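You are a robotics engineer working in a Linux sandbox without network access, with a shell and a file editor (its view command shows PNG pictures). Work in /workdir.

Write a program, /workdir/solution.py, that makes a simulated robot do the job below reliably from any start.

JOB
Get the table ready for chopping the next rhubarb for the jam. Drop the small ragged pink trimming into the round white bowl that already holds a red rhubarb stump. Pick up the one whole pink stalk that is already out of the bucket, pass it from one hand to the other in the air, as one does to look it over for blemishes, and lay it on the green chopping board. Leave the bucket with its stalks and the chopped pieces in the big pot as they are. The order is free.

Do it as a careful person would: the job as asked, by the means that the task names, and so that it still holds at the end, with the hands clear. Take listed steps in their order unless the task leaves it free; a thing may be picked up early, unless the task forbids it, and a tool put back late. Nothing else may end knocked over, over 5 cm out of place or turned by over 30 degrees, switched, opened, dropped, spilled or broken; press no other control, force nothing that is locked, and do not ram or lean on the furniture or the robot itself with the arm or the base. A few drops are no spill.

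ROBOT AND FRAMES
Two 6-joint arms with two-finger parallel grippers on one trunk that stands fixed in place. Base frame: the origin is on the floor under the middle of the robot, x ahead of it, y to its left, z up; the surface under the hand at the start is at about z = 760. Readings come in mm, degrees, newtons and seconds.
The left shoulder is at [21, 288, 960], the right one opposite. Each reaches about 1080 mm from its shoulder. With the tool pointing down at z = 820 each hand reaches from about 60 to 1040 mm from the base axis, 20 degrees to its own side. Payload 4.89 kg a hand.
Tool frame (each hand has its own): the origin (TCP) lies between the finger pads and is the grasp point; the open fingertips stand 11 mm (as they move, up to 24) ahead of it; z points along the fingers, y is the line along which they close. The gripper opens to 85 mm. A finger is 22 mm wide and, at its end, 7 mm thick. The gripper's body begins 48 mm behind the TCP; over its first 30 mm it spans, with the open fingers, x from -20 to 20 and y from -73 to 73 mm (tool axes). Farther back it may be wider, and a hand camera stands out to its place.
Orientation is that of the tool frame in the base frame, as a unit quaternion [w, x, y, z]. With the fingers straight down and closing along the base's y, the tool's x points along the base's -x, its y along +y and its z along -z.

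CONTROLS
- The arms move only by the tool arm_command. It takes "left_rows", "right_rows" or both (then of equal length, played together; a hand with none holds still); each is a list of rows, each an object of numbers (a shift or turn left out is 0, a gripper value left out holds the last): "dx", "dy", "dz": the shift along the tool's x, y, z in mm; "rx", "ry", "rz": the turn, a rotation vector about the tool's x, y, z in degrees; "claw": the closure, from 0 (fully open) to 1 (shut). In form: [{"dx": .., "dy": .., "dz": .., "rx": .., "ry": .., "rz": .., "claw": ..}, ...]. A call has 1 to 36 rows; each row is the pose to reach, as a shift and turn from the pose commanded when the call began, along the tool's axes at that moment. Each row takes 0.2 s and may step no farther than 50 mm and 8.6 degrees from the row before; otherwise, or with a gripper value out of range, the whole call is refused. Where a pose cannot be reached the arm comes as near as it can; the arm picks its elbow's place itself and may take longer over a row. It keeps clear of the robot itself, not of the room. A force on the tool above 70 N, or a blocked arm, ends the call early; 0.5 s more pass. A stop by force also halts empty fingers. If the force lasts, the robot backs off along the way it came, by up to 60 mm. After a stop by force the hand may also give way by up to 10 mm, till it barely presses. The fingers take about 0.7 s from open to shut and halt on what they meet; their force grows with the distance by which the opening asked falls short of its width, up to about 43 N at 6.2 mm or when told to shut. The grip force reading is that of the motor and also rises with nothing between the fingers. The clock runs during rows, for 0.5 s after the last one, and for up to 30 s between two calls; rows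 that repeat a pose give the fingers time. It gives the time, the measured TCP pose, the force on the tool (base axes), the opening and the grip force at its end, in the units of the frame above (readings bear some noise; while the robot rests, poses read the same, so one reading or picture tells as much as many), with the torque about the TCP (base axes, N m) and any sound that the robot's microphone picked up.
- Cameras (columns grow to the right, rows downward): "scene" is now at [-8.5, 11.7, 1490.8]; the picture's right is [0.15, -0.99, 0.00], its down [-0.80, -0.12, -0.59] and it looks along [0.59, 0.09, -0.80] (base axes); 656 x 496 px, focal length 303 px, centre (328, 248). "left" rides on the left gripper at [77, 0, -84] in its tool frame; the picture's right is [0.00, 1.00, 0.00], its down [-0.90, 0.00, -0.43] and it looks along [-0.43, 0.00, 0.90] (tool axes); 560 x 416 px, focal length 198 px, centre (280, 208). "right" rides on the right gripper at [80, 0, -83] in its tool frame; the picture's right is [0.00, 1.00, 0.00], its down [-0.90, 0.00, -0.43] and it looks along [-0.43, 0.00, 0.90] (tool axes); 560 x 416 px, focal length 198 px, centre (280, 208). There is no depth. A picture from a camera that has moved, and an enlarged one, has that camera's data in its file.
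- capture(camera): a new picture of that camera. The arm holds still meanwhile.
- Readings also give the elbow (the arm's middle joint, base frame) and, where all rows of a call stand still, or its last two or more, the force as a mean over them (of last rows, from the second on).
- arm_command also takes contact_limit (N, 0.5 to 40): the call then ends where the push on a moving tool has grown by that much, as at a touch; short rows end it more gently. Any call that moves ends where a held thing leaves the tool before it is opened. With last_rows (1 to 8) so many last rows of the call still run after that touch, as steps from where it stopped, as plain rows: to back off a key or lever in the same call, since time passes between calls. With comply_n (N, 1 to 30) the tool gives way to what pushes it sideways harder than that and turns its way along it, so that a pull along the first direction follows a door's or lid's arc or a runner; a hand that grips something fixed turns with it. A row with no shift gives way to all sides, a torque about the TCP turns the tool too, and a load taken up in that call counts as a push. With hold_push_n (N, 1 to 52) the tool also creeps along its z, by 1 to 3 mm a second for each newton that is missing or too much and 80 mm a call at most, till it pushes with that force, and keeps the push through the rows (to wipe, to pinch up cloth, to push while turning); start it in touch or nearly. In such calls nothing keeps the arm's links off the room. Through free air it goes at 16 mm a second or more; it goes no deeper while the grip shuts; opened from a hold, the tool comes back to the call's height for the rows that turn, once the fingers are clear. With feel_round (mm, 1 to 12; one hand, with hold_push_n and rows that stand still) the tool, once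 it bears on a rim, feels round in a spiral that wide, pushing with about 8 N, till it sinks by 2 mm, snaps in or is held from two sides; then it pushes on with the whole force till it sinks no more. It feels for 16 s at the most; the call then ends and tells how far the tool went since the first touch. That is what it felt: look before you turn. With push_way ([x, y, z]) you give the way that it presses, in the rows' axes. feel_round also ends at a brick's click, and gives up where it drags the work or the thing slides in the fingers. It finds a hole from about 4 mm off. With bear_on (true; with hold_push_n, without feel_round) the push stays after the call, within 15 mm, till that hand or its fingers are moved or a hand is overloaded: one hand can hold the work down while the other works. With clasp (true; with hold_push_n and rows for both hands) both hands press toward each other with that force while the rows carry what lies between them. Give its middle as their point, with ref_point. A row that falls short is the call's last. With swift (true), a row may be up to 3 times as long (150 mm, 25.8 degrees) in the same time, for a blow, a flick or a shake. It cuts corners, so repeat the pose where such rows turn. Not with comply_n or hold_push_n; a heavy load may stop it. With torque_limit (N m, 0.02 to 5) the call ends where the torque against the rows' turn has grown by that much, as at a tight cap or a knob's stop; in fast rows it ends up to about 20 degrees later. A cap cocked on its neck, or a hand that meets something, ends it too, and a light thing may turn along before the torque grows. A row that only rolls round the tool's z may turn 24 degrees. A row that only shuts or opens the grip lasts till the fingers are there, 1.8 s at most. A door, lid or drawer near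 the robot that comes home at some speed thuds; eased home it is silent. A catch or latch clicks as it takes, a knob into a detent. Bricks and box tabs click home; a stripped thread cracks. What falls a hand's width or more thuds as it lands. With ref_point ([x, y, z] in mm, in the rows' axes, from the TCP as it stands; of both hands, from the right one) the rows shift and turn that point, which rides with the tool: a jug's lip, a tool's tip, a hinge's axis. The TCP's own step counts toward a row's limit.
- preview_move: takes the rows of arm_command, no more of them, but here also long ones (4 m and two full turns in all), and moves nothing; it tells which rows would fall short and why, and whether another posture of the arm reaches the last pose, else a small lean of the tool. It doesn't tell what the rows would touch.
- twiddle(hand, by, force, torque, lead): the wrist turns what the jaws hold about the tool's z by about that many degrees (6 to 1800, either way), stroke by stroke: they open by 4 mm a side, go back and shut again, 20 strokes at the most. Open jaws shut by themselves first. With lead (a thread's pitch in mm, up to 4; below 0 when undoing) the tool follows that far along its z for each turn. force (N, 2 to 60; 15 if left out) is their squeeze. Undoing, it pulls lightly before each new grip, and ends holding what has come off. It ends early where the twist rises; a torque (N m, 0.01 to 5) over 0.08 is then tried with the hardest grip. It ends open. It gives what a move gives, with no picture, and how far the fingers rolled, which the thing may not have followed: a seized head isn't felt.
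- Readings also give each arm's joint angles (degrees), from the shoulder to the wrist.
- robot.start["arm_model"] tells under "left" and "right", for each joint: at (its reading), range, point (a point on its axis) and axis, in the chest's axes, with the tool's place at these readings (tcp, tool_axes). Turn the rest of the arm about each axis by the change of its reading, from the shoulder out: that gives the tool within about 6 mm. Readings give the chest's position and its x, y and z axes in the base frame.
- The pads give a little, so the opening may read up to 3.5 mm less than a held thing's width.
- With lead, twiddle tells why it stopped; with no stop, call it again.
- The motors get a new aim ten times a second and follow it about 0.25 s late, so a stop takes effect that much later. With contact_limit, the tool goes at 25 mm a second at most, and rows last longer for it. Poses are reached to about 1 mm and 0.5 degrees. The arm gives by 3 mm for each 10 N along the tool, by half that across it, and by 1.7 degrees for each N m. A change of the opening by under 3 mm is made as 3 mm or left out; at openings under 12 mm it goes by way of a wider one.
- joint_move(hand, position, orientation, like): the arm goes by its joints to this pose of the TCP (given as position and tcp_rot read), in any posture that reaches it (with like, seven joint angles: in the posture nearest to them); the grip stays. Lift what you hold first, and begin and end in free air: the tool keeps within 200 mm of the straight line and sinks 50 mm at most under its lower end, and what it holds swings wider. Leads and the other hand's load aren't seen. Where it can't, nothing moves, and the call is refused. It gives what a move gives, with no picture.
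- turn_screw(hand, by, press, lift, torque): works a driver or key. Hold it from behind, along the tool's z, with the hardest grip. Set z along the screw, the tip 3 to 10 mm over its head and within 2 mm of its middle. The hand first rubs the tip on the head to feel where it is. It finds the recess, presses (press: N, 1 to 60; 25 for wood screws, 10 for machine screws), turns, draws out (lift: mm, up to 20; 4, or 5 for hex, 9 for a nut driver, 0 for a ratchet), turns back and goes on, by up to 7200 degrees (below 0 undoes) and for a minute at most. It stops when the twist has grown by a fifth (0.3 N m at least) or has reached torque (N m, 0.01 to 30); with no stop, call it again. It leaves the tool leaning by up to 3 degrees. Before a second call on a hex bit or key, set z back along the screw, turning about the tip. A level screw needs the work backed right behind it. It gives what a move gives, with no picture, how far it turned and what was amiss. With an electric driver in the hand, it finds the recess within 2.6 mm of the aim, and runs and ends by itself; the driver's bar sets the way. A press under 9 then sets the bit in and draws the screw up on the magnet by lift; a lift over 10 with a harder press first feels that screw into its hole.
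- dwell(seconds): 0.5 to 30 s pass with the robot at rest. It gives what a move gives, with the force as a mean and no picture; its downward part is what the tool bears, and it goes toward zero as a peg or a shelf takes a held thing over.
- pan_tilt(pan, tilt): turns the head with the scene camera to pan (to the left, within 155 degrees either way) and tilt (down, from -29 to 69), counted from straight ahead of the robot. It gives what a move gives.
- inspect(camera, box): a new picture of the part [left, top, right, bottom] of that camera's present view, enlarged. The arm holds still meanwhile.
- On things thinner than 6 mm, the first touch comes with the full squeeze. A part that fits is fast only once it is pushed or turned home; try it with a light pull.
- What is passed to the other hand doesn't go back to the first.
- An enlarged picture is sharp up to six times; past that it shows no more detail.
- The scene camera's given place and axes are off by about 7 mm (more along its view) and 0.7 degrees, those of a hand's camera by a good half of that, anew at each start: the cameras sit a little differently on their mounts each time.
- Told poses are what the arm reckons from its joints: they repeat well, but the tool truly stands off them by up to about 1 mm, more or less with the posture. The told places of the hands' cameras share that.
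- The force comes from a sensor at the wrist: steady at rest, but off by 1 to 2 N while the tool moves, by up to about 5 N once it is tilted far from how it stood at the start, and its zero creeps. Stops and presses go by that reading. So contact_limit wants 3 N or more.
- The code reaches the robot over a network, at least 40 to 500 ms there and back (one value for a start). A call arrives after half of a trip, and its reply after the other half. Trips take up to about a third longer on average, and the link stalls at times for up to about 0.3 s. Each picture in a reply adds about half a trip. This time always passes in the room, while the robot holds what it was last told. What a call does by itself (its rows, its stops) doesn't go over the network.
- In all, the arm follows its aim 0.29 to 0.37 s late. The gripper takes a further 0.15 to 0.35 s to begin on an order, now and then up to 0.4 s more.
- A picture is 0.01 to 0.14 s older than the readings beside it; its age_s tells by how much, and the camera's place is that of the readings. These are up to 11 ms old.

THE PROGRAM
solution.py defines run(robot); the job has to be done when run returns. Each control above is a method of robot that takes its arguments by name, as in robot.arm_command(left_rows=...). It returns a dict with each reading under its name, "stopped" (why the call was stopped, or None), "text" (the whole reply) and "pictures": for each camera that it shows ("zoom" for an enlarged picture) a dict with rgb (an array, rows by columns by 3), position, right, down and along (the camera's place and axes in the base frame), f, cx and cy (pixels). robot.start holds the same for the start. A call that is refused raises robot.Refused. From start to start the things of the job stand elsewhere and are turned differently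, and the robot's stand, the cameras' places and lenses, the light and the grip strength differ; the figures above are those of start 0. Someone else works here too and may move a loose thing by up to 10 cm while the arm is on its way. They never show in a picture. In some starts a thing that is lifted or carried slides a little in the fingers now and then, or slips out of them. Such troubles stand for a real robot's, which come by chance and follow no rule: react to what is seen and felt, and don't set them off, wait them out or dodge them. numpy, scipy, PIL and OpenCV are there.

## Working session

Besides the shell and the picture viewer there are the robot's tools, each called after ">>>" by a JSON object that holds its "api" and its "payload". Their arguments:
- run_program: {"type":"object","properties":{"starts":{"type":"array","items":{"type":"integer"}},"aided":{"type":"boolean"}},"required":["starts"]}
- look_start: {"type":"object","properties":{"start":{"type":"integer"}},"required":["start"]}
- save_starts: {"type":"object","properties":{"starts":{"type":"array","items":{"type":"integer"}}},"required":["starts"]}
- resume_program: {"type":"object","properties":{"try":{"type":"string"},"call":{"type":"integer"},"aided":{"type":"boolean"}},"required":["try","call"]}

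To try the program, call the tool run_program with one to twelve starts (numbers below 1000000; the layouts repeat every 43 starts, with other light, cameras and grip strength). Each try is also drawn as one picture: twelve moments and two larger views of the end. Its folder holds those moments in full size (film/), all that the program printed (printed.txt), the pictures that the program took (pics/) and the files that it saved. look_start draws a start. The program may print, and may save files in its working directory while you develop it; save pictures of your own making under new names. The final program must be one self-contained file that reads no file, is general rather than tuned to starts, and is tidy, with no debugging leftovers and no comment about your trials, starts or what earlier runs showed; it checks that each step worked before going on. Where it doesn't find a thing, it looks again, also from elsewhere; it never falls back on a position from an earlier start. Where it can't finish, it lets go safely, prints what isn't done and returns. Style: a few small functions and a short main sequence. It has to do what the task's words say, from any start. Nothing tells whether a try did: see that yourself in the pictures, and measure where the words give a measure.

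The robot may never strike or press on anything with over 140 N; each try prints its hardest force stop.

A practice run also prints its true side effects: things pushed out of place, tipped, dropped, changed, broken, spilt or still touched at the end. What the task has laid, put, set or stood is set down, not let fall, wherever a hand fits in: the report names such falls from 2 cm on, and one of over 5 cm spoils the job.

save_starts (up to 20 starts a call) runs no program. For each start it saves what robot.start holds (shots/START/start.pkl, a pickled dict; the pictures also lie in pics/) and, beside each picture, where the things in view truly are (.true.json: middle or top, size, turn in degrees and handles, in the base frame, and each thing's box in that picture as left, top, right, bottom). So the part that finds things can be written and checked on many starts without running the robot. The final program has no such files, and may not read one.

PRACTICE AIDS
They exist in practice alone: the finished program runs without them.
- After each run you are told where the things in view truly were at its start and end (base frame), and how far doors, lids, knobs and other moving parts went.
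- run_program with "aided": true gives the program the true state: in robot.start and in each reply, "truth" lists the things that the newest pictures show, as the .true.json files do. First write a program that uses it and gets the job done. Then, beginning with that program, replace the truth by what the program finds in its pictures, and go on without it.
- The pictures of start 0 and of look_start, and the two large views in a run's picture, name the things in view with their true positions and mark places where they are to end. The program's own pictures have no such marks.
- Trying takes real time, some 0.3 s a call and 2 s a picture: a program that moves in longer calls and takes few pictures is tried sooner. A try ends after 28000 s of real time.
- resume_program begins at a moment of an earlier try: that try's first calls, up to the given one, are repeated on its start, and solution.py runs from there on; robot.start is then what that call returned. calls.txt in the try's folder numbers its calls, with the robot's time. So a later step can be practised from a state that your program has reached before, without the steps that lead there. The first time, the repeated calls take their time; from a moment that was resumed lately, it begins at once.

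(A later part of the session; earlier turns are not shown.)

>>> {"api": "run_program", "payload": {"starts": [52,47,69,70,44,45,55,56,59,61,66,68], "aided": true}}

```text
start 52: the program ran to its end; ended at 150 s after 82 calls; force stops 0; side effects: none; picture: runs/013_start52/film.png
truly, at the start (base frame, mm): rhubarb trimming middle [675.0, -144.0, 765.0], turned -13.0 degrees; scrap bowl middle [810.0, -180.0, 794.0], turned 90.0 degrees; rhubarb stalk middle [443.0, 209.0, 769.0], turned -126.0 degrees; chopping board middle [474.0, -179.0, 764.0], turned 91.0 degrees; rhubarb stalk middle [502.0, -437.0, 962.0], turned 91.0 degrees; rhubarb stalk middle [581.0, -473.0, 1023.0], turned 97.0 degrees; rhubarb stalk middle [596.0, -452.0, 959.0], turned 40.0 degrees; rhubarb stalk middle [487.0, -520.0, 1001.0], turned 152.0 degrees; rhubarb stalk middle [477.0, -511.0, 967.0], turned 109.0 degrees; rhubarb stalk middle [561.0, -439.0, 902.0], turned 95.0 degrees; rhubarb stalk middle [538.0, -526.0, 996.0], turned 163.0 degrees; rhubarb stalk middle [527.0, -486.0, 901.0], turned 58.0 degrees; rhubarb stalk middle [521.0, -546.0, 961.0], turned 115.0 degrees; rhubarb stalk middle [500.0, -552.0, 969.0], turned -155.0 degrees; rhubarb stalk middle [627.0, -498.0, 959.0], turned -9.0 degrees; rhubarb stalk middle [479.0, -566.0, 991.0], turned 134.0 degrees
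truly, at the end (base frame, mm): rhubarb trimming middle [803.0, -177.0, 789.0], turned -69.0 degrees; scrap bowl middle [810.0, -180.0, 794.0], turned 90.0 degrees; rhubarb stalk middle [467.0, -171.0, 777.0], turned -122.0 degrees; chopping board middle [474.0, -179.0, 764.0], turned 91.0 degrees
truly, parts that move: shutter button slides from 0 (shut) to 2 (open) mm: -0 at the start, -0 to -0 on the way, -0 at the end; bucket handle turns from 0 (shut) to 251 (open) degrees: -0 at the start, -0 to -0 on the way, -0 at the end
done: the trimming into the bowl
done: the stalk onto the board

start 47: the program ran to its end; ended at 179 s after 82 calls; force stops 0; side effects: none; picture: runs/013_start47/film.png
truly, at the start (base frame, mm): rhubarb trimming middle [634.0, -136.0, 765.0], turned 170.0 degrees; scrap bowl middle [760.0, -130.0, 794.0], turned 90.0 degrees; rhubarb stalk middle [331.0, 357.0, 769.0], turned -93.0 degrees; chopping board middle [395.0, 6.0, 764.0], turned 5.0 degrees; rhubarb stalk middle [546.0, -402.0, 959.0], turned 40.0 degrees; rhubarb stalk middle [531.0, -423.0, 1023.0], turned 97.0 degrees; rhubarb stalk middle [577.0, -448.0, 959.0], turned -9.0 degrees; rhubarb stalk middle [589.0, -429.0, 907.0], turned 7.0 degrees; rhubarb stalk middle [590.0, -470.0, 988.0], turned 88.0 degrees; rhubarb stalk middle [511.0, -389.0, 902.0], turned 95.0 degrees; rhubarb stalk middle [452.0, -387.0, 962.0], turned 91.0 degrees; rhubarb stalk middle [615.0, -484.0, 933.0], turned -31.0 degrees; rhubarb stalk middle [568.0, -457.0, 897.0], turned 1.0 degrees; rhubarb stalk middle [547.0, -465.0, 913.0], turned -7.0 degrees; rhubarb stalk middle [521.0, -473.0, 934.0], turned 119.0 degrees; bucket handle middle [592.0,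 -479.0, 885.0], turned to -0.0 degrees (shut 0.0, open 251.0)
truly, at the end (base frame, mm): rhubarb trimming middle [775.0, -137.0, 792.0], turned 130.0 degrees; scrap bowl middle [760.0, -130.0, 794.0], turned 90.0 degrees; rhubarb stalk middle [432.0, 81.0, 777.0], turned -143.0 degrees; chopping board middle [428.0, 57.0, 764.0], turned 5.0 degrees; rhubarb stalk middle [452.0, -387.0, 962.0], turned 91.0 degrees; rhubarb stalk middle [437.0, -470.0, 1001.0], turned 152.0 degrees; sugar tub middle [610.0, 500.0, 833.0], turned 50.0 degrees; rhubarb stalk middle [531.0, -423.0, 1023.0], turned 97.0 degrees; rhubarb stalk middle [427.0, -461.0, 967.0], turned 109.0 degrees
truly, parts that move: bucket handle turns from 0 (shut) to 251 (open) degrees: -0 at the start, -0 to -0 on the way, -0 at the end; shutter button slides from 0 (shut) to 2 (open) mm: -0 at the start, -0 to -0 on the way, -0 at the end
done: the trimming into the bowl
done: the stalk onto the board

start 69: the program ran to its end; ended at 158 s after 82 calls; force stops 0; side effects: none; picture: runs/013_start69/film.png
truly, at the start (base frame, mm): rhubarb trimming middle [581.0, -183.0, 765.0], turned -169.0 degrees; scrap bowl middle [710.0, -180.0, 794.0], turned 90.0 degrees; rhubarb stalk middle [334.0, 218.0, 769.0], turned -148.0 degrees; chopping board middle [374.0, -179.0, 764.0], turned 91.0 degrees; rhubarb stalk middle [402.0, -437.0, 962.0], turned 91.0 degrees; stock pot middle [663.0, 124.0, 840.0], turned 94.0 degrees; rhubarb stalk middle [481.0, -473.0, 1023.0], turned 97.0 degrees; rhubarb piece middle [591.0, 153.0, 771.0], turned 90.0 degrees; rhubarb piece middle [623.0, 191.0, 772.0], turned 90.0 degrees; rhubarb piece middle [593.0, 118.0, 775.0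], turned 90.0 degrees; rhubarb piece middle [626.0, 156.0, 772.0], turned 90.0 degrees; rhubarb piece middle [628.0, 121.0, 775.0], turned 90.0 degrees; rhubarb stalk middle [387.0, -520.0, 1001.0], turned 152.0 degrees; rhubarb piece middle [658.0, 193.0, 772.0], turned 90.0 degrees; rhubarb piece middle [661.0, 158.0, 772.0], turned 90.0 degrees; rhubarb stalk middle [377.0, -511.0, 967.0], turned 109.0 degrees
truly, at the end (base frame, mm): rhubarb trimming middle [723.0, -183.0, 793.0], turned 131.0 degrees; scrap bowl middle [710.0, -180.0, 794.0], turned 90.0 degrees; rhubarb stalk middle [362.0, -172.0, 777.0], turned -121.0 degrees; chopping board middle [374.0, -179.0, 764.0], turned 91.0 degrees; sugar tub middle [560.0, 450.0, 833.0], turned 50.0 degrees; rhubarb stalk middle [402.0, -437.0, 962.0], turned 91.0 degrees; rhubarb stalk middle [481.0, -473.0, 1023.0], turned 97.0 degrees; rhubarb stalk middle [387.0, -520.0, 1001.0], turned 152.0 degrees
truly, parts that move: shutter button slides from 0 (shut) to 2 (open) mm: -0 at the start, -0 to -0 on the way, -0 at the end; bucket handle turns from 0 (shut) to 251 (open) degrees: -0 at the start, -0 to -0 on the way, -0 at the end
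done: the trimming into the bowl
done: the stalk onto the board

start 70: the program ran to its end; ended at 169 s after 84 calls; force stops 0; side effects: rhubarb stalk was let fall 2 cm into its place; picture: runs/013_start70/film.png
truly, at the start (base frame, mm): rhubarb trimming middle [635.0, -152.0, 765.0], turned -178.0 degrees; scrap bowl middle [760.0, -180.0, 794.0], turned 90.0 degrees; rhubarb stalk middle [375.0, 226.0, 769.0], turned 61.0 degrees; chopping board middle [424.0, -179.0, 764.0], turned 91.0 degrees; rhubarb stalk middle [452.0, -437.0, 962.0], turned 91.0 degrees; rhubarb stalk middle [531.0, -473.0, 1023.0], turned 97.0 degrees; rhubarb stalk middle [427.0, -511.0, 967.0], turned 109.0 degrees; rhubarb stalk middle [437.0, -520.0, 1001.0], turned 152.0 degrees; rhubarb stalk middle [511.0, -439.0, 902.0], turned 95.0 degrees; rhubarb stalk middle [477.0, -486.0, 901.0], turned 58.0 degrees; rhubarb stalk middle [488.0, -526.0, 996.0], turned 163.0 degrees; rhubarb stalk middle [471.0, -546.0, 961.0], turned 115.0 degrees; rhubarb stalk middle [450.0, -552.0, 969.0], turned -155.0 degrees; stock pot middle [713.0, 124.0, 840.0], turned 94.0 degrees; rhubarb stalk middle [429.0, -566.0, 991.0], turned 134.0 degrees; rhubarb stalk middle [521.0, -523.0, 934.0], turned 119.0 degrees
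truly, at the end (base frame, mm): rhubarb trimming middle [781.0, -177.0, 791.0], turned 179.0 degrees; scrap bowl middle [760.0, -180.0, 794.0], turned 90.0 degrees; rhubarb stalk middle [424.0, -173.0, 777.0], turned 59.0 degrees; chopping board middle [424.0, -179.0, 764.0], turned 91.0 degrees; sugar tub middle [610.0, 450.0, 833.0], turned 50.0 degrees; rhubarb stalk middle [452.0, -437.0, 962.0], turned 91.0 degrees
truly, parts that move: shutter button slides from 0 (shut) to 2 (open) mm: -0 at the start, -0 to -0 on the way, -0 at the end; bucket handle turns from 0 (shut) to 251 (open) degrees: -0 at the start, -0 to -0 on the way, -0 at the end
done: the trimming into the bowl
done: the stalk onto the board

start 44: the program ran to its end; ended at 243 s after 118 calls; force stops 0; side effects: none; picture: runs/013_start44/film.png
truly, at the start (base frame, mm): rhubarb trimming middle [561.0, -212.0, 765.0], turned 90.0 degrees; scrap bowl middle [710.0, -180.0, 794.0], turned 90.0 degrees; rhubarb stalk middle [357.0, 192.0, 769.0], turned 122.0 degrees; chopping board middle [374.0, -178.0, 764.0], turned 91.0 degrees; rhubarb stalk middle [481.0, -473.0, 1023.0], turned 97.0 degrees; rhubarb stalk middle [496.0, -452.0, 959.0], turned 40.0 degrees; rhubarb stalk middle [527.0, -498.0, 959.0], turned -9.0 degrees; rhubarb stalk middle [540.0, -520.0, 988.0], turned 88.0 degrees; rhubarb stalk middle [402.0, -437.0, 962.0], turned 91.0 degrees; rhubarb stalk middle [539.0, -479.0, 907.0], turned 7.0 degrees; rhubarb stalk middle [461.0, -438.0, 902.0], turned 95.0 degrees; rhubarb stalk middle [439.0, -526.0, 996.0], turned 163.0 degrees; stock pot middle [663.0, 124.0, 840.0], turned 94.0 degrees; rhubarb stalk middle [565.0, -534.0,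 933.0], turned -31.0 degrees; rhubarb stalk middle [519.0, -506.0, 897.0], turned 1.0 degrees; rhubarb stalk middle [497.0, -515.0, 913.0], turned -7.0 degrees
truly, at the end (base frame, mm): rhubarb trimming middle [714.0, -185.0, 796.0], turned 86.0 degrees; scrap bowl middle [710.0, -180.0, 794.0], turned 90.0 degrees; rhubarb stalk middle [371.0, -167.0, 777.0], turned 60.0 degrees; chopping board middle [374.0, -178.0, 764.0], turned 91.0 degrees; sugar tub middle [560.0, 450.0, 833.0], turned 50.0 degrees; rhubarb stalk middle [402.0, -437.0, 962.0], turned 91.0 degrees; rhubarb stalk middle [481.0, -473.0, 1023.0], turned 97.0 degrees; rhubarb stalk middle [387.0, -520.0, 1001.0], turned 152.0 degrees
truly, parts that move: shutter button slides from 0 (shut) to 2 (open) mm: -0 at the start, -0 to -0 on the way, -0 at the end; bucket handle turns from 0 (shut) to 251 (open) degrees: -0 at the start, -0 to -0 on the way, -0 at the end
done: the trimming into the bowl
starting over: the stalk slipped out of the left hand
starting over: the stalk slipped out of the left hand
done: the stalk onto the board

start 45: the simulator could not run this start; take another

start 55: the program ran to its end; ended at 149 s after 70 calls; force stops 0; side effects: none; picture: runs/013_start55/film.png
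truly, at the start (base frame, mm): rhubarb trimming middle [619.0, -126.0, 765.0], turned 97.0 degrees; scrap bowl middle [760.0, -130.0, 794.0], turned 90.0 degrees; rhubarb stalk middle [376.0, 238.0, 769.0], turned 65.0 degrees; chopping board middle [424.0, -129.0, 764.0], turned 91.0 degrees; rhubarb stalk middle [531.0, -423.0, 1023.0], turned 97.0 degrees; rhubarb stalk middle [546.0, -402.0, 959.0], turned 40.0 degrees; rhubarb stalk middle [452.0, -387.0, 962.0], turned 91.0 degrees; rhubarb stalk middle [577.0, -448.0, 959.0], turned -9.0 degrees; rhubarb stalk middle [511.0, -389.0, 902.0], turned 95.0 degrees; rhubarb stalk middle [590.0, -470.0, 988.0], turned 88.0 degrees; rhubarb stalk middle [589.0, -429.0, 907.0], turned 7.0 degrees; rhubarb stalk middle [488.0, -476.0, 996.0], turned 163.0 degrees; rhubarb stalk middle [521.0, -473.0, 934.0], turned 119.0 degrees; rhubarb stalk middle [568.0, -457.0, 897.0], turned 1.0 degrees; rhubarb stalk middle [547.0, -465.0, 913.0], turned -7.0 degrees; rhubarb stalk middle [477.0, -436.0, 901.0], turned 58.0 degrees
truly, at the end (base frame, mm): rhubarb trimming middle [766.0, -142.0, 796.0], turned 94.0 degrees; scrap bowl middle [760.0, -130.0, 794.0], turned 90.0 degrees; rhubarb stalk middle [413.0, -126.0, 777.0], turned 61.0 degrees; chopping board middle [424.0, -129.0, 764.0], turned 91.0 degrees; rhubarb stalk middle [452.0, -387.0, 962.0], turned 91.0 degrees; rhubarb stalk middle [437.0, -470.0, 1001.0], turned 152.0 degrees; sugar tub middle [610.0, 500.0, 833.0], turned 50.0 degrees; rhubarb stalk middle [531.0, -423.0, 1023.0], turned 97.0 degrees; rhubarb stalk middle [427.0, -461.0, 967.0], turned 109.0 degrees
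truly, parts that move: shutter button slides from 0 (shut) to 2 (open) mm: -0 at the start, -0 to -0 on the way, -0 at the end; bucket handle turns from 0 (shut) to 251 (open) degrees: -0 at the start, -0 to -0 on the way, -0 at the end
done: the trimming into the bowl
done: the stalk onto the board

start 56: the program ran to its end; ended at 164 s after 86 calls; force stops 0; side effects: none; picture: runs/013_start56/film.png
truly, at the start (base frame, mm): rhubarb trimming middle [611.0, -85.0, 765.0], turned -19.0 degrees; scrap bowl middle [760.0, -130.0, 794.0], turned 90.0 degrees; rhubarb stalk middle [453.0, 343.0, 769.0], turned -85.0 degrees; chopping board middle [424.0, -128.0, 764.0], turned 91.0 degrees; rhubarb stalk middle [531.0, -423.0, 1023.0], turned 97.0 degrees; rhubarb stalk middle [546.0, -402.0, 959.0], turned 40.0 degrees; rhubarb stalk middle [577.0, -448.0, 959.0], turned -9.0 degrees; rhubarb stalk middle [590.0, -470.0, 988.0], turned 88.0 degrees; rhubarb stalk middle [589.0, -429.0, 907.0], turned 7.0 degrees; rhubarb stalk middle [615.0, -484.0, 933.0], turned -31.0 degrees; rhubarb stalk middle [511.0, -388.0, 902.0], turned 95.0 degrees; rhubarb stalk middle [452.0, -387.0, 962.0], turned 91.0 degrees; rhubarb stalk middle [569.0, -456.0, 897.0], turned 1.0 degrees; rhubarb stalk middle [547.0, -465.0, 913.0], turned -7.0 degrees; rhubarb stalk middle [489.0, -476.0, 996.0], turned 163.0 degrees; rhubarb stalk middle [522.0, -472.0, 934.0], turned 119.0 degrees
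truly, at the end (base frame, mm): rhubarb trimming middle [750.0, -125.0, 789.0], turned -51.0 degrees; scrap bowl middle [760.0, -130.0, 794.0], turned 90.0 degrees; rhubarb stalk middle [409.0, -121.0, 777.0], turned -122.0 degrees; chopping board middle [424.0, -129.0, 764.0], turned 91.0 degrees; rhubarb stalk middle [452.0, -387.0, 962.0], turned 91.0 degrees; rhubarb stalk middle [437.0, -470.0, 1001.0], turned 152.0 degrees; sugar tub middle [610.0, 500.0, 833.0], turned 50.0 degrees; rhubarb stalk middle [531.0, -423.0, 1023.0], turned 97.0 degrees; rhubarb stalk middle [427.0, -461.0, 967.0], turned 109.0 degrees
truly, parts that move: bucket handle turns from 0 (shut) to 251 (open) degrees: -0 at the start, -0 to -0 on the way, -0 at the end; shutter button slides from 0 (shut) to 2 (open) mm: -0 at the start, -0 to -0 on the way, -0 at the end
done: the trimming into the bowl
done: the stalk onto the board

start 59: the program ran to its end; ended at 127 s after 70 calls; force stops 0; side effects: none; picture: runs/013_start59/film.png
truly, at the start (base frame, mm): rhubarb trimming middle [661.0, -163.0, 765.0], turned 90.0 degrees; scrap bowl middle [810.0, -130.0, 794.0], turned 90.0 degrees; rhubarb stalk middle [513.0, 218.0, 769.0], turned 60.0 degrees; chopping board middle [474.0, -129.0, 764.0], turned 91.0 degrees; rhubarb stalk middle [502.0, -387.0, 962.0], turned 91.0 degrees; rhubarb stalk middle [581.0, -423.0, 1023.0], turned 97.0 degrees; rhubarb stalk middle [487.0, -470.0, 1001.0], turned 152.0 degrees; rhubarb stalk middle [477.0, -461.0, 967.0], turned 109.0 degrees; rhubarb stalk middle [596.0, -402.0, 959.0], turned 40.0 degrees; stock pot middle [763.0, 174.0, 840.0], turned 94.0 degrees; rhubarb stalk middle [538.0, -476.0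, 996.0], turned 163.0 degrees; rhubarb stalk middle [561.0, -389.0, 902.0], turned 95.0 degrees; rhubarb stalk middle [527.0, -436.0, 901.0], turned 58.0 degrees; rhubarb stalk middle [500.0, -502.0, 969.0], turned -155.0 degrees; rhubarb stalk middle [479.0, -516.0, 991.0], turned 134.0 degrees; rhubarb stalk middle [521.0, -496.0, 961.0], turned 115.0 degrees
truly, at the end (base frame, mm): rhubarb trimming middle [824.0, -131.0, 792.0], turned 139.0 degrees; scrap bowl middle [810.0, -130.0, 794.0], turned 90.0 degrees; rhubarb stalk middle [467.0, -125.0, 777.0], turned 60.0 degrees; chopping board middle [474.0, -129.0, 764.0], turned 91.0 degrees
truly, parts that move: shutter button slides from 0 (shut) to 2 (open) mm: -0 at the start, -0 to -0 on the way, -0 at the end; bucket handle turns from 0 (shut) to 251 (open) degrees: -0 at the start, -0 to -0 on the way, -0 at the end
done: the trimming into the bowl
done: the stalk onto the board

start 61: the program ran to its end; ended at 140 s after 70 calls; force stops 0; side effects: none; picture: runs/013_start61/film.png
truly, at the start (base frame, mm): rhubarb trimming middle [676.0, -94.0, 765.0], turned -149.0 degrees; scrap bowl middle [810.0, -130.0, 794.0], turned 90.0 degrees; rhubarb stalk middle [461.0, 284.0, 769.0], turned -61.0 degrees; chopping board middle [474.0, -129.0, 764.0], turned 91.0 degrees; rhubarb stalk middle [502.0, -387.0, 962.0], turned 91.0 degrees; stock pot middle [763.0, 174.0, 840.0], turned 94.0 degrees; rhubarb stalk middle [581.0, -423.0, 1023.0], turned 97.0 degrees; rhubarb piece middle [726.0, 206.0, 772.0], turned 90.0 degrees; rhubarb stalk middle [487.0, -470.0, 1001.0], turned 152.0 degrees; rhubarb piece middle [761.0, 208.0, 772.0], turned 90.0 degrees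; rhubarb piece middle [793.0, 246.0, 772.0], turned 90.0 degrees; rhubarb piece middle [693.0, 168.0, 775.0], turned 90.0 degrees; jam funnel middle [790.0, 423.0, 793.0], turned -170.0 degrees; rhubarb stalk middle [477.0, -461.0, 967.0], turned 109.0 degrees; rhubarb piece middle [728.0, 171.0, 775.0], turned 90.0 degrees; sugar tub middle [660.0, 500.0, 833.0], turned 50.0 degrees
truly, at the end (base frame, mm): rhubarb trimming middle [815.0, -126.0, 795.0], turned -153.0 degrees; scrap bowl middle [810.0, -130.0, 794.0], turned 90.0 degrees; rhubarb stalk middle [462.0, -126.0, 777.0], turned -122.0 degrees; chopping board middle [474.0, -129.0, 764.0], turned 91.0 degrees
truly, parts that move: bucket handle turns from 0 (shut) to 251 (open) degrees: -0 at the start, -0 to -0 on the way, -0 at the end; shutter button slides from 0 (shut) to 2 (open) mm: -0 at the start, -0 to -0 on the way, -0 at the end
done: the trimming into the bowl
done: the stalk onto the board

start 66: the program ran to its end; ended at 127 s after 70 calls; force stops 0; side effects: none; picture: runs/013_start66/film.png
truly, at the start (base frame, mm): rhubarb trimming middle [635.0, -189.0, 765.0], turned 179.0 degrees; scrap bowl middle [760.0, -130.0, 794.0], turned 90.0 degrees; rhubarb stalk middle [356.0, 307.0, 769.0], turned -117.0 degrees; chopping board middle [424.0, -129.0, 764.0], turned 91.0 degrees; rhubarb stalk middle [452.0, -387.0, 962.0], turned 91.0 degrees; rhubarb stalk middle [427.0, -461.0, 967.0], turned 109.0 degrees; rhubarb stalk middle [437.0, -470.0, 1001.0], turned 152.0 degrees; rhubarb stalk middle [531.0, -423.0, 1023.0], turned 97.0 degrees; rhubarb stalk middle [511.0, -389.0, 902.0], turned 95.0 degrees; rhubarb stalk middle [546.0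, -402.0, 959.0], turned 40.0 degrees; rhubarb stalk middle [477.0, -436.0, 901.0], turned 58.0 degrees; rhubarb stalk middle [488.0, -476.0, 996.0], turned 163.0 degrees; rhubarb stalk middle [450.0, -502.0, 969.0], turned -155.0 degrees; rhubarb stalk middle [423.0, -515.0, 975.0], turned 180.0 degrees; rhubarb stalk middle [471.0, -496.0, 961.0], turned 115.0 degrees; rhubarb stalk middle [429.0, -516.0, 991.0], turned 134.0 degrees
truly, at the end (base frame, mm): rhubarb trimming middle [779.0, -127.0, 791.0], turned 163.0 degrees; scrap bowl middle [760.0, -130.0, 794.0], turned 90.0 degrees; rhubarb stalk middle [411.0, -122.0, 777.0], turned -121.0 degrees; chopping board middle [424.0, -129.0, 764.0], turned 91.0 degrees; rhubarb stalk middle [452.0, -387.0, 962.0], turned 91.0 degrees; rhubarb stalk middle [437.0, -470.0, 1001.0], turned 152.0 degrees; sugar tub middle [610.0, 500.0, 833.0], turned 50.0 degrees; rhubarb stalk middle [531.0, -423.0, 1023.0], turned 97.0 degrees; rhubarb stalk middle [427.0, -461.0, 967.0], turned 109.0 degrees
truly, parts that move: shutter button slides from 0 (shut) to 2 (open) mm: -0 at the start, -0 to -0 on the way, -0 at the end; bucket handle turns from 0 (shut) to 251 (open) degrees: -0 at the start, -0 to -0 on the way, -0 at the end
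done: the trimming into the bowl
done: the stalk onto the board

start 68: the program ran to its end; ended at 154 s after 70 calls; force stops 0; side effects: none; picture: runs/013_start68/film.png
truly, at the start (base frame, mm): rhubarb trimming middle [561.0, -263.0, 765.0], turned 90.0 degrees; scrap bowl middle [710.0, -230.0, 794.0], turned 90.0 degrees; rhubarb stalk middle [390.0, 225.0, 769.0], turned 99.0 degrees; chopping board middle [345.0, -121.0, 764.0], turned -2.0 degrees; stock pot middle [663.0, 74.0, 840.0], turned 94.0 degrees; rhubarb stalk middle [402.0, -487.0, 962.0], turned 91.0 degrees; rhubarb piece middle [593.0, 68.0, 775.0], turned 90.0 degrees; rhubarb piece middle [628.0, 71.0, 775.0], turned 90.0 degrees; rhubarb piece middle [626.0, 106.0, 772.0], turned 90.0 degrees; rhubarb piece middle [623.0, 141.0, 772.0], turned 90.0 degrees; rhubarb piece middle [595.0, 34.0, 772.0], turned 90.0 degrees; rhubarb piece middle [631.0, 36.0, 773.0], turned 90.0 degrees; rhubarb piece middle [661.0, 108.0, 772.0], turned 90.0 degrees; rhubarb piece middle [658.0, 143.0, 772.0], turned 90.0 degrees; rhubarb piece middle [663.0, 73.0, 771.0], turned 90.0 degrees; rhubarb piece middle [633.0, 1.0, 773.0], turned 90.0 degrees
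truly, at the end (base frame, mm): rhubarb trimming middle [714.0, -242.0, 797.0], turned 76.0 degrees; scrap bowl middle [710.0, -230.0, 794.0], turned 90.0 degrees; rhubarb stalk middle [352.0, -109.0, 777.0], turned 32.0 degrees; chopping board middle [345.0, -121.0, 764.0], turned -2.0 degrees; sugar tub middle [560.0, 400.0, 833.0], turned 50.0 degrees
truly, parts that move: bucket handle turns from 0 (shut) to 251 (open) degrees: -0 at the start, -0 to -0 on the way, -0 at the end; shutter button slides from 0 (shut) to 2 (open) mm: -0 at the start, -0 to -0 on the way, -0 at the end
done: the trimming into the bowl
done: the stalk onto the board
```

```bash
cd /workdir; python dev/brief.py 013; echo; grep -n "" runs/013_start70/log.txt | tail -42 | cut -c1-220; echo; sed -n '/done: the trim/,$p' runs/013_start44/log.txt | cut -c1-200
```

```text
start44 bowl? T780 lg26.8 T779 rg16.7 p-1.5 lg15.2 [54: stopped in row 1 (left hand): the held thing left the tool; the comman] lg0.0 starting over: the stalk slipped out of the left hand T779 rg16.7 p-5.0 lg16.1 [90: stopped in row 21 (left hand): the held thing left the tool; the comma] lg0.0 starting over: the stalk slipped out of the left hand T789 lg17.2 T794
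start47 lg0.0 bowl? T784 F3 0 5 bowl? T780 lg27.2 F-1 0 4 <37 board [428 57 764] y5 t0> T780 rg16.7 p1.1 lg16.7 T801
start52 lg0.0 bowl? T785 F3 1 5 T780 lg27.2 lg3.6 T780 rg16.8 p2.3 lg16.4 T794
start55 T779 lg26.6 F-0 0 4 T780 rg16.6 p-1.4 lg16.3 T794
start56 lg0.0 trimming? T786 F5 -1 7 T780 lg26.9 F-0 0 4 T779 rg17.2 p1.7 lg16.4 T795 <85 board [424 -129 764] y91 t0>
start59 bowl? T780 lg29.6 T779 rg16.8 p-1.7 lg16.8 T796
start61 T781 lg26.0 T779 rg16.7 p0.3 lg16.7 T798
start66 T781 lg26.5 T779 rg16.8 p2.1 lg16.3 T794
start68 bucket? bowl? T780 lg26.0 T779 rg16.8 p-1.3 lg16.8 T794
start69 lg0.0 T784 F4 1 5 T781 lg27.9 T779 rg17.3 p1.2 lg16.7 T799
start70 lg0.0 bowl? T785 F3 1 5 T780 lg26.4 T780 rg16.8 p-2.4 lg17.2 T794

80:      plan_stalk_grip -> [351 196 779] [61 0 0] [58]
81:54 t106.1 right [351 196 920] q[53 30 0 85 115 90 -8] gap 85.2 F[0 0 0] 
82:55 capture right
83:      find_stalk -> [371 234 772] ax 61 pitch 0.0
84:      plan_stalk_grip -> [349 194 779] [61 0 0] [58]
85:56 t108.5 right [350 194 815] q[53 37 0 91 128 90 -8] gap 58.0 F[-1 0 0] 
86:57 t111.6 right [349 195 780] q[54 40 0 92 132 90 -8] gap 58.5 F[0 0 0] feel stopped in row 11 (right hand): the force on the tool changed by as much as was asked; the commanded pose now lies on the row's line, as far
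87:58 t113.0 right [349 194 785] q[53 40 0 92 132 90 -8] gap 58.5 F[-0 1 0] 
88:59 t114.7 right [349 194 785] q[53 40 0 92 132 90 -8] gap 16.8 F[-0 1 0] 
89:60 t117.0 right [349 194 870] q[54 33 0 89 122 90 -8] gap 16.8 F[1 0 -1] 
90:61 t119.5 right [428 194 870] q[48 37 0 81 119 90 -41] gap 16.8 F[0 1 -1] 
91:62 t122.7 left [547 359 994] q[-9 1 0 111 112 90 -99] gap 58.0 F[-1 1 1] 
92:63 capture left <stalk [429 235 853] y89 t2>
93:      find_held_stalk -> [428 232 834] ax 90 pitch -2.4
94:64 t125.3 left [429 316 927] q[-16 -12 0 134 118 73 -107] gap 58.0 F[0 1 -0] 
95:65 t127.0 left [428 301 874] q[-14 -5 0 139 130 73 -105] gap 58.0 F[-1 1 0] 
96:66 t129.7 left [428 290 843] q[-12 0 0 141 137 73 -103] gap 58.0 F[-1 1 -0] feel 
97:67 t131.4 left [428 290 843] q[-12 0 0 141 137 73 -103] gap 17.2 F[-2 1 1] 
98:68 t133.1 right [428 194 870] q[48 37 0 81 119 90 -42] gap 48.5 F[-1 0 0] 
99:69 t135.0 right [428 194 940] q[48 33 0 77 110 90 -42] gap 48.5 F[-0 0 0] 
100:70 t136.4 left [428 292 842] q[-11 0 0 141 138 75 -101] gap 17.2 F[-1 1 0] 
101:71 t138.1 right [428 194 990] q[48 31 0 72 104 90 -42] gap 48.5 F[-0 1 -0] 
102:72 t141.8 right [429 100 1320] q[43 29 0 26 55 90 -47] gap 85.2 F[1 0 -0] 
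103:73 t145.9 right [249 -250 1321] q[10 -28 0 83 54 90 -20] gap 85.2 F[0 0 -0] 
104:74 capture scene <stalk [429 235 851] y91 t3>
105:      find_board -> [419 -178 768] ax 91 pitch 0.0
106:      plan_laying -> [451 -125 794] [-122 8 13] [20]
107:75 t152.4 left [452 -125 846] q[37 32 0 96 130 75 -84] gap 17.2 F[-0 1 -0] 
108:76 capture scene <stalk [423 -173 854] y59 t3>
109:      find_board -> [419 -178 768] ax 91 pitch 0.0
110:77 t154.5 left [451 -125 825] q[37 34 0 97 133 75 -84] gap 17.2 F[-0 0 0] 
111:78 t157.3 left [452 -126 794] q[37 37 0 98 136 75 -84] gap 17.2 F[-1 0 1] feel stopped in row 10 (left hand): the force on the tool changed by as much as was asked; the commanded pose now lies on the row's line, as f
112:79 t159.0 left [452 -126 794] q[37 37 0 98 136 75 -84] gap 48.5 F[-0 1 0] 
113:80 t160.9 left [463 -106 877] q[35 29 0 96 126 75 -86] gap 48.5 F[0 0 0] 
114:81 t163.2 left [432 -67 990] q[34 16 0 97 113 75 -88] gap 48.5 F[-0 0 -1] 
115:82 t168.4 left [403 480 1202] q[-32 -22 0 99 77 90 -78] gap 85.2 F[0 -0 0] 
116:83 capture scene <stalk [424 -173 777] y59 t2>
117:      find_stalk -> [440 -175 772] ax 59 pitch 0.0
118:84 capture scene
119:      find_board -> [418 -178 768] ax 91 pitch 0.0
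120:      stalk_on_board -> True
121:#### done: the stalk onto the board

#### done: the trimming into the bowl
33 capture scene
      find_bucket -> [453 -546 980]
34 capture scene
      find_pot -> [656 121 920]
35 capture scene
      find_bowl -> [711 -176 828]
36 capture scene
      find_board -> [363 -176 768] ax 91 pitch 0.0
37 capture scene
      find_stalk -> [359 188 772] ax 122 pitch 0.0
      plan_stalk_grip -> [383 150 779] [122 -0 0] [58]
38 t78.2 right [330 99 1320] q[49 18 0 42 60 90 -73] gap 85.1 F[-0 0 -0] 
39 t82.0 right [362 114 990] q[48 18 0 92 109 90 -74] gap 85.1 F[-0 1 -1] 
40 t83.9 right [383 150 920] q[49 27 0 90 117 90 -74] gap 85.1 F[-0 -0 0] 
41 capture right
      find_stalk -> [360 194 772] ax 121 pitch 0.0
      plan_stalk_grip -> [384 156 779] [121 -0 0] [58]
42 t86.6 right [384 156 814] q[49 35 0 94 130 90 -73] gap 58.3 F[0 0 -0] 
43 t89.9 right [384 156 779] q[49 38 0 95 134 90 -73] gap 58.3 F[-0 0 0] feel stopped in row 11 (right hand): the force on the tool changed by as much as was asked; the commanded pose now lies on the 
44 t91.4 right [383 156 785] q[49 38 0 95 133 90 -73] gap 58.3 F[0 1 -0] 
45 t93.3 right [383 156 785] q[49 38 0 95 133 90 -73] gap 16.7 F[0 1 -0] 
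46 t95.8 right [384 156 870] q[49 31 0 92 123 90 -73] gap 16.7 F[-0 -0 -1] 
47 t98.5 right [374 156 870] q[50 30 0 93 124 90 -40] gap 16.7 F[-0 0 -1] 
48 t102.0 left [493 320 995] q[-4 -5 0 117 112 90 -94] gap 58.3 F[0 0 -0] 
49 capture left <stalk [374 199 855] y90 t2>
      find_held_stalk -> [374 202 872] ax 90 pitch -1.5
50 t104.8 left [374 285 966] q[-13 -24 0 136 108 74 -103] gap 58.3 F[1 -0 -0] 
51 t106.5 left [373 270 915] q[-10 -19 0 141 120 74 -100] gap 58.3 F[0 0 -1] 
52 t109.3 left [374 260 882] q[-8 -14 0 144 129 74 -98] gap 58.3 F[-0 0 -1] feel 
53 t111.3 left [374 260 882] q[-8 -14 0 144 129 74 -98] gap 15.2 F[0 0 -0] 
54 t112.6 right [374 155 870] q[50 30 0 93 124 90 -40] gap 48.0 F[0 0 -0] stopped in row 1 (left hand): the held thing left the tool; the commanded pose is now the measured one
55 t114.5 right [373 156 940] q[50 26 0 89 114 90 -40] gap 48.0 F[0 1 -0] 
56 t116.1 left [374 260 882] q[-7 -13 0 144 128 75 -97] gap 0.0 F[0 -0 0] 
#### starting over: the stalk slipped out of the left hand
57 t118.2 left [329 282 990] q[-13 -34 0 136 98 75 -104] gap 0.0 F[0 0 -1] 
58 t122.1 left [401 479 1201] q[-33 -22 0 99 77 90 -78] gap 85.1 F[-1 -0 -0] 
59 t123.9 right [373 155 990] q[50 23 0 85 108 90 -40] gap 48.0 F[-0 0 -1] 
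60 t127.6 right [372 100 1320] q[46 22 0 36 58 90 -43] gap 85.1 F[-0 0 -0] 
61 t131.6 right [250 -250 1320] q[10 -28 0 83 55 90 -20] gap 85.1 F[-0 1 -0] 
62 capture scene <stalk [377 214 769] y91 t18>
      find_bucket -> [453 -546 980]
63 capture scene
      find_pot -> [656 121 920]
64 capture scene
      find_bowl -> [711 -176 828]
65 capture scene
      find_board -> [363 -176 768] ax 91 pitch 0.0
66 capture scene
      find_stalk -> [378 209 772] ax 91 pitch 0.0
      plan_stalk_grip -> [379 164 779] [91 -0 0] [58]
67 t138.3 right [331 100 1320] q[49 18 0 41 59 90 -41] gap 85.1 F[-0 0 0] 
68 t142.0 right [361 130 990] q[49 20 0 90 109 90 -42] gap 85.1 F[-0 0 -0] 
69 t144.0 right [380 165 920] q[50 28 0 88 116 90 -41] gap 85.1 F[-0 0 -0] 
70 capture right
      find_stalk -> [381 214 772] ax 90 pitch 0.0
      plan_stalk_grip -> [381 169 779] [90 -0 0] [58]
71 t146.5 right [380 169 815] q[50 36 0 92 129 90 -41] gap 58.1 F[-0 0 0] 
72 t149.7 right [381 168 779] q[50 40 0 93 133 90 -41] gap 58.1 F[-0 0 1] feel stopped in row 11 (right hand): the force on the tool changed by as much as was asked; the commanded pose now lies on the
73 t151.2 right [381 169 785] q[50 39 0 93 132 90 -41] gap 58.1 F[0 0 -0] 
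74 t153.4 right [381 169 785] q[50 39 0 93 132 90 -41] gap 16.7 F[-0 0 -1] 
75 t155.8 right [381 169 870] q[50 32 0 90 122 90 -41] gap 16.7 F[-0 0 -2] 
76 t157.3 right [373 169 870] q[50 32 0 91 122 90 -40] gap 16.7 F[0 0 -1] 
77 t160.5 left [493 335 994] q[-6 -6 0 118 112 90 -96] gap 58.3 F[0 0 0] 
78 capture left <stalk [374 214 852] y90 t17>
      find_held_stalk -> [373 216 868] ax 90 pitch -5.0
79 t163.3 left [374 305 957] q[-19 -25 0 137 106 71 -110] gap 58.3 F[1 0 -0] 
80 t165.1 left [373 287 906] q[-16 -19 0 143 118 71 -107] gap 58.3 F[-0 -0 -0] 
81 t167.9 left [373 275 875] q[-13 -14 0 146 127 71 -104] gap 58.3 F[0 -0 -0] feel 
82 t169.8 left [374 275 875] q[-13 -14 0 146 128 71 -104] gap 16.1 F[1 -0 -1] 
83 t171.6 right [373 169 870] q[50 32 0 91 122 90 -40] gap 48.0 F[0 0 -0] 
84 t173.6 right [374 169 941] q[50 27 0 86 113 90 -40] gap 48.0 F[-0 0 -0] 
85 t175.1 left [374 275 875] q[-10 -13 0 145 129 75 -100] gap 16.1 F[1 -0 -0] 
86 t176.9 right [374 169 989] q[50 25 0 82 107 90 -40] gap 48.0 F[-1 0 -0] 
87 t180.6 right [374 99 1320] q[46 22 0 36 58 90 -44] gap 85.1 F[-0 0 -0] 
88 t184.6 right [249 -249 1319] q[10 -28 0 83 54 90 -20] gap 85.1 F[0 0 0] 
89 capture scene <stalk [373 216 846] y89 t17>
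      find_board -> [363 -176 768] ax 92 pitch 0.0
      plan_laying -> [395 -124 794] [-121 8 13] [20]
90 t190.0 left [394 -94 848] q[38 26 0 107 134 75 -80] gap 0.0 F[0 0 0] stopped in row 21 (left hand): the held thing left the tool; the commanded pose is now the measured one
#### starting over: the stalk slipped out of the left hand
91 t191.8 left [398 -87 879] q[38 22 0 106 130 75 -81] gap 0.0 F[0 -0 -0] 
92 t194.2 left [370 -46 990] q[36 8 0 106 115 75 -83] gap 0.0 F[0 -0 -1] 
93 t199.5 left [401 480 1202] q[-33 -22 0 99 76 90 -78] gap 85.1 F[-0 -0 -0] 
94 capture scene <stalk [366 -118 777] y64 t22>
      find_bucket -> [452 -546 980]
95 capture scene
      find_pot -> [656 121 920]
96 capture scene
      find_bowl -> [711 -176 828]
97 capture scene
      find_stalk -> [375 -116 772] ax 64 pitch 0.0
      plan_stalk_grip -> [401 -62 782] [-116 6 14] [58]
98 t207.1 left [379 -29 989] q[34 7 0 108 117 76 -81] gap 85.1 F[0 -0 0] 
99 t209.3 left [401 -62 920] q[41 19 0 102 121 90 -74] gap 85.1 F[-0 -0 -0] 
100 capture left
      find_stalk -> [357 -126 772] ax 64 pitch 0.0
      plan_stalk_grip -> [383 -72 782] [-116 7 13] [58]
101 t211.3 left [383 -72 920] q[44 19 0 102 121 90 -73] gap 85.1 F[0 -0 -0] 
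102 capture left
      find_stalk -> [358 -126 772] ax 64 pitch 0.0
      plan_stalk_grip -> [384 -72 782] [-116 7 13] [58]
103 t213.9 left [385 -72 817] q[37 26 0 113 142 75 -79] gap 58.1 F[0 0 -0] 
104 t216.7 left [385 -72 789] q[37 29 0 114 146 75 -79] gap 58.1 F[0 -0 1] feel stopped in row 10 (left hand): the force on the tool changed by as much as was asked; the commanded pose now lies on the
105 t218.4 left [384 -72 795] q[37 29 0 114 145 75 -79] gap 58.1 F[1 -0 -1] 
106 t220.1 left [384 -72 795] q[37 29 0 114 145 75 -79] gap 17.2 F[0 -1 -1] 
107 t222.4 left [384 -72 871] q[37 21 0 111 134 75 -79] gap 17.2 F[0 -0 -2] 
108 capture scene <stalk [363 -116 853] y65 t22>
      find_board -> [363 -176 768] ax 92 pitch 0.0
      plan_laying -> [395 -124 794] [-121 8 13] [20]
109 t225.1 left [395 -124 844] q[40 29 0 103 134 75 -80] gap 17.2 F[-0 -0 -1] 
110 capture scene <stalk [371 -166 826] y60 t23>
      find_board -> [364 -176 768] ax 91 pitch 0.0
111 t227.4 left [395 -124 825] q[40 30 0 104 137 75 -80] gap 17.2 F[0 -0 -1] 
112 t230.4 left [395 -124 794] q[40 34 0 104 140 75 -80] gap 17.2 F[0 -0 1] feel stopped in row 10 (left hand): the force on the tool changed by as much as was asked; the commanded pose now lies on th
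113 t232.2 left [395 -124 794] q[40 34 0 104 140 75 -80] gap 48.0 F[1 -0 0] 
114 t234.2 left [406 -105 877] q[38 25 0 103 130 75 -82] gap 48.0 F[0 0 -1] 
115 t236.6 left [379 -62 990] q[37 11 0 103 115 75 -84] gap 48.0 F[0 -1 -1] 
116 t242.0 left [403 479 1200] q[-32 -22 0 99 77 90 -78] gap 84.7 F[-0 -1 -1] 
117 capture scene <stalk [371 -167 777] y60 t22>
      find_stalk -> [380 -165 772] ax 61 pitch 0.0
118 capture scene
      find_board -> [363 -176 768] ax 91 pitch 0.0
      stalk_on_board -> True
#### done: the stalk onto the board
```

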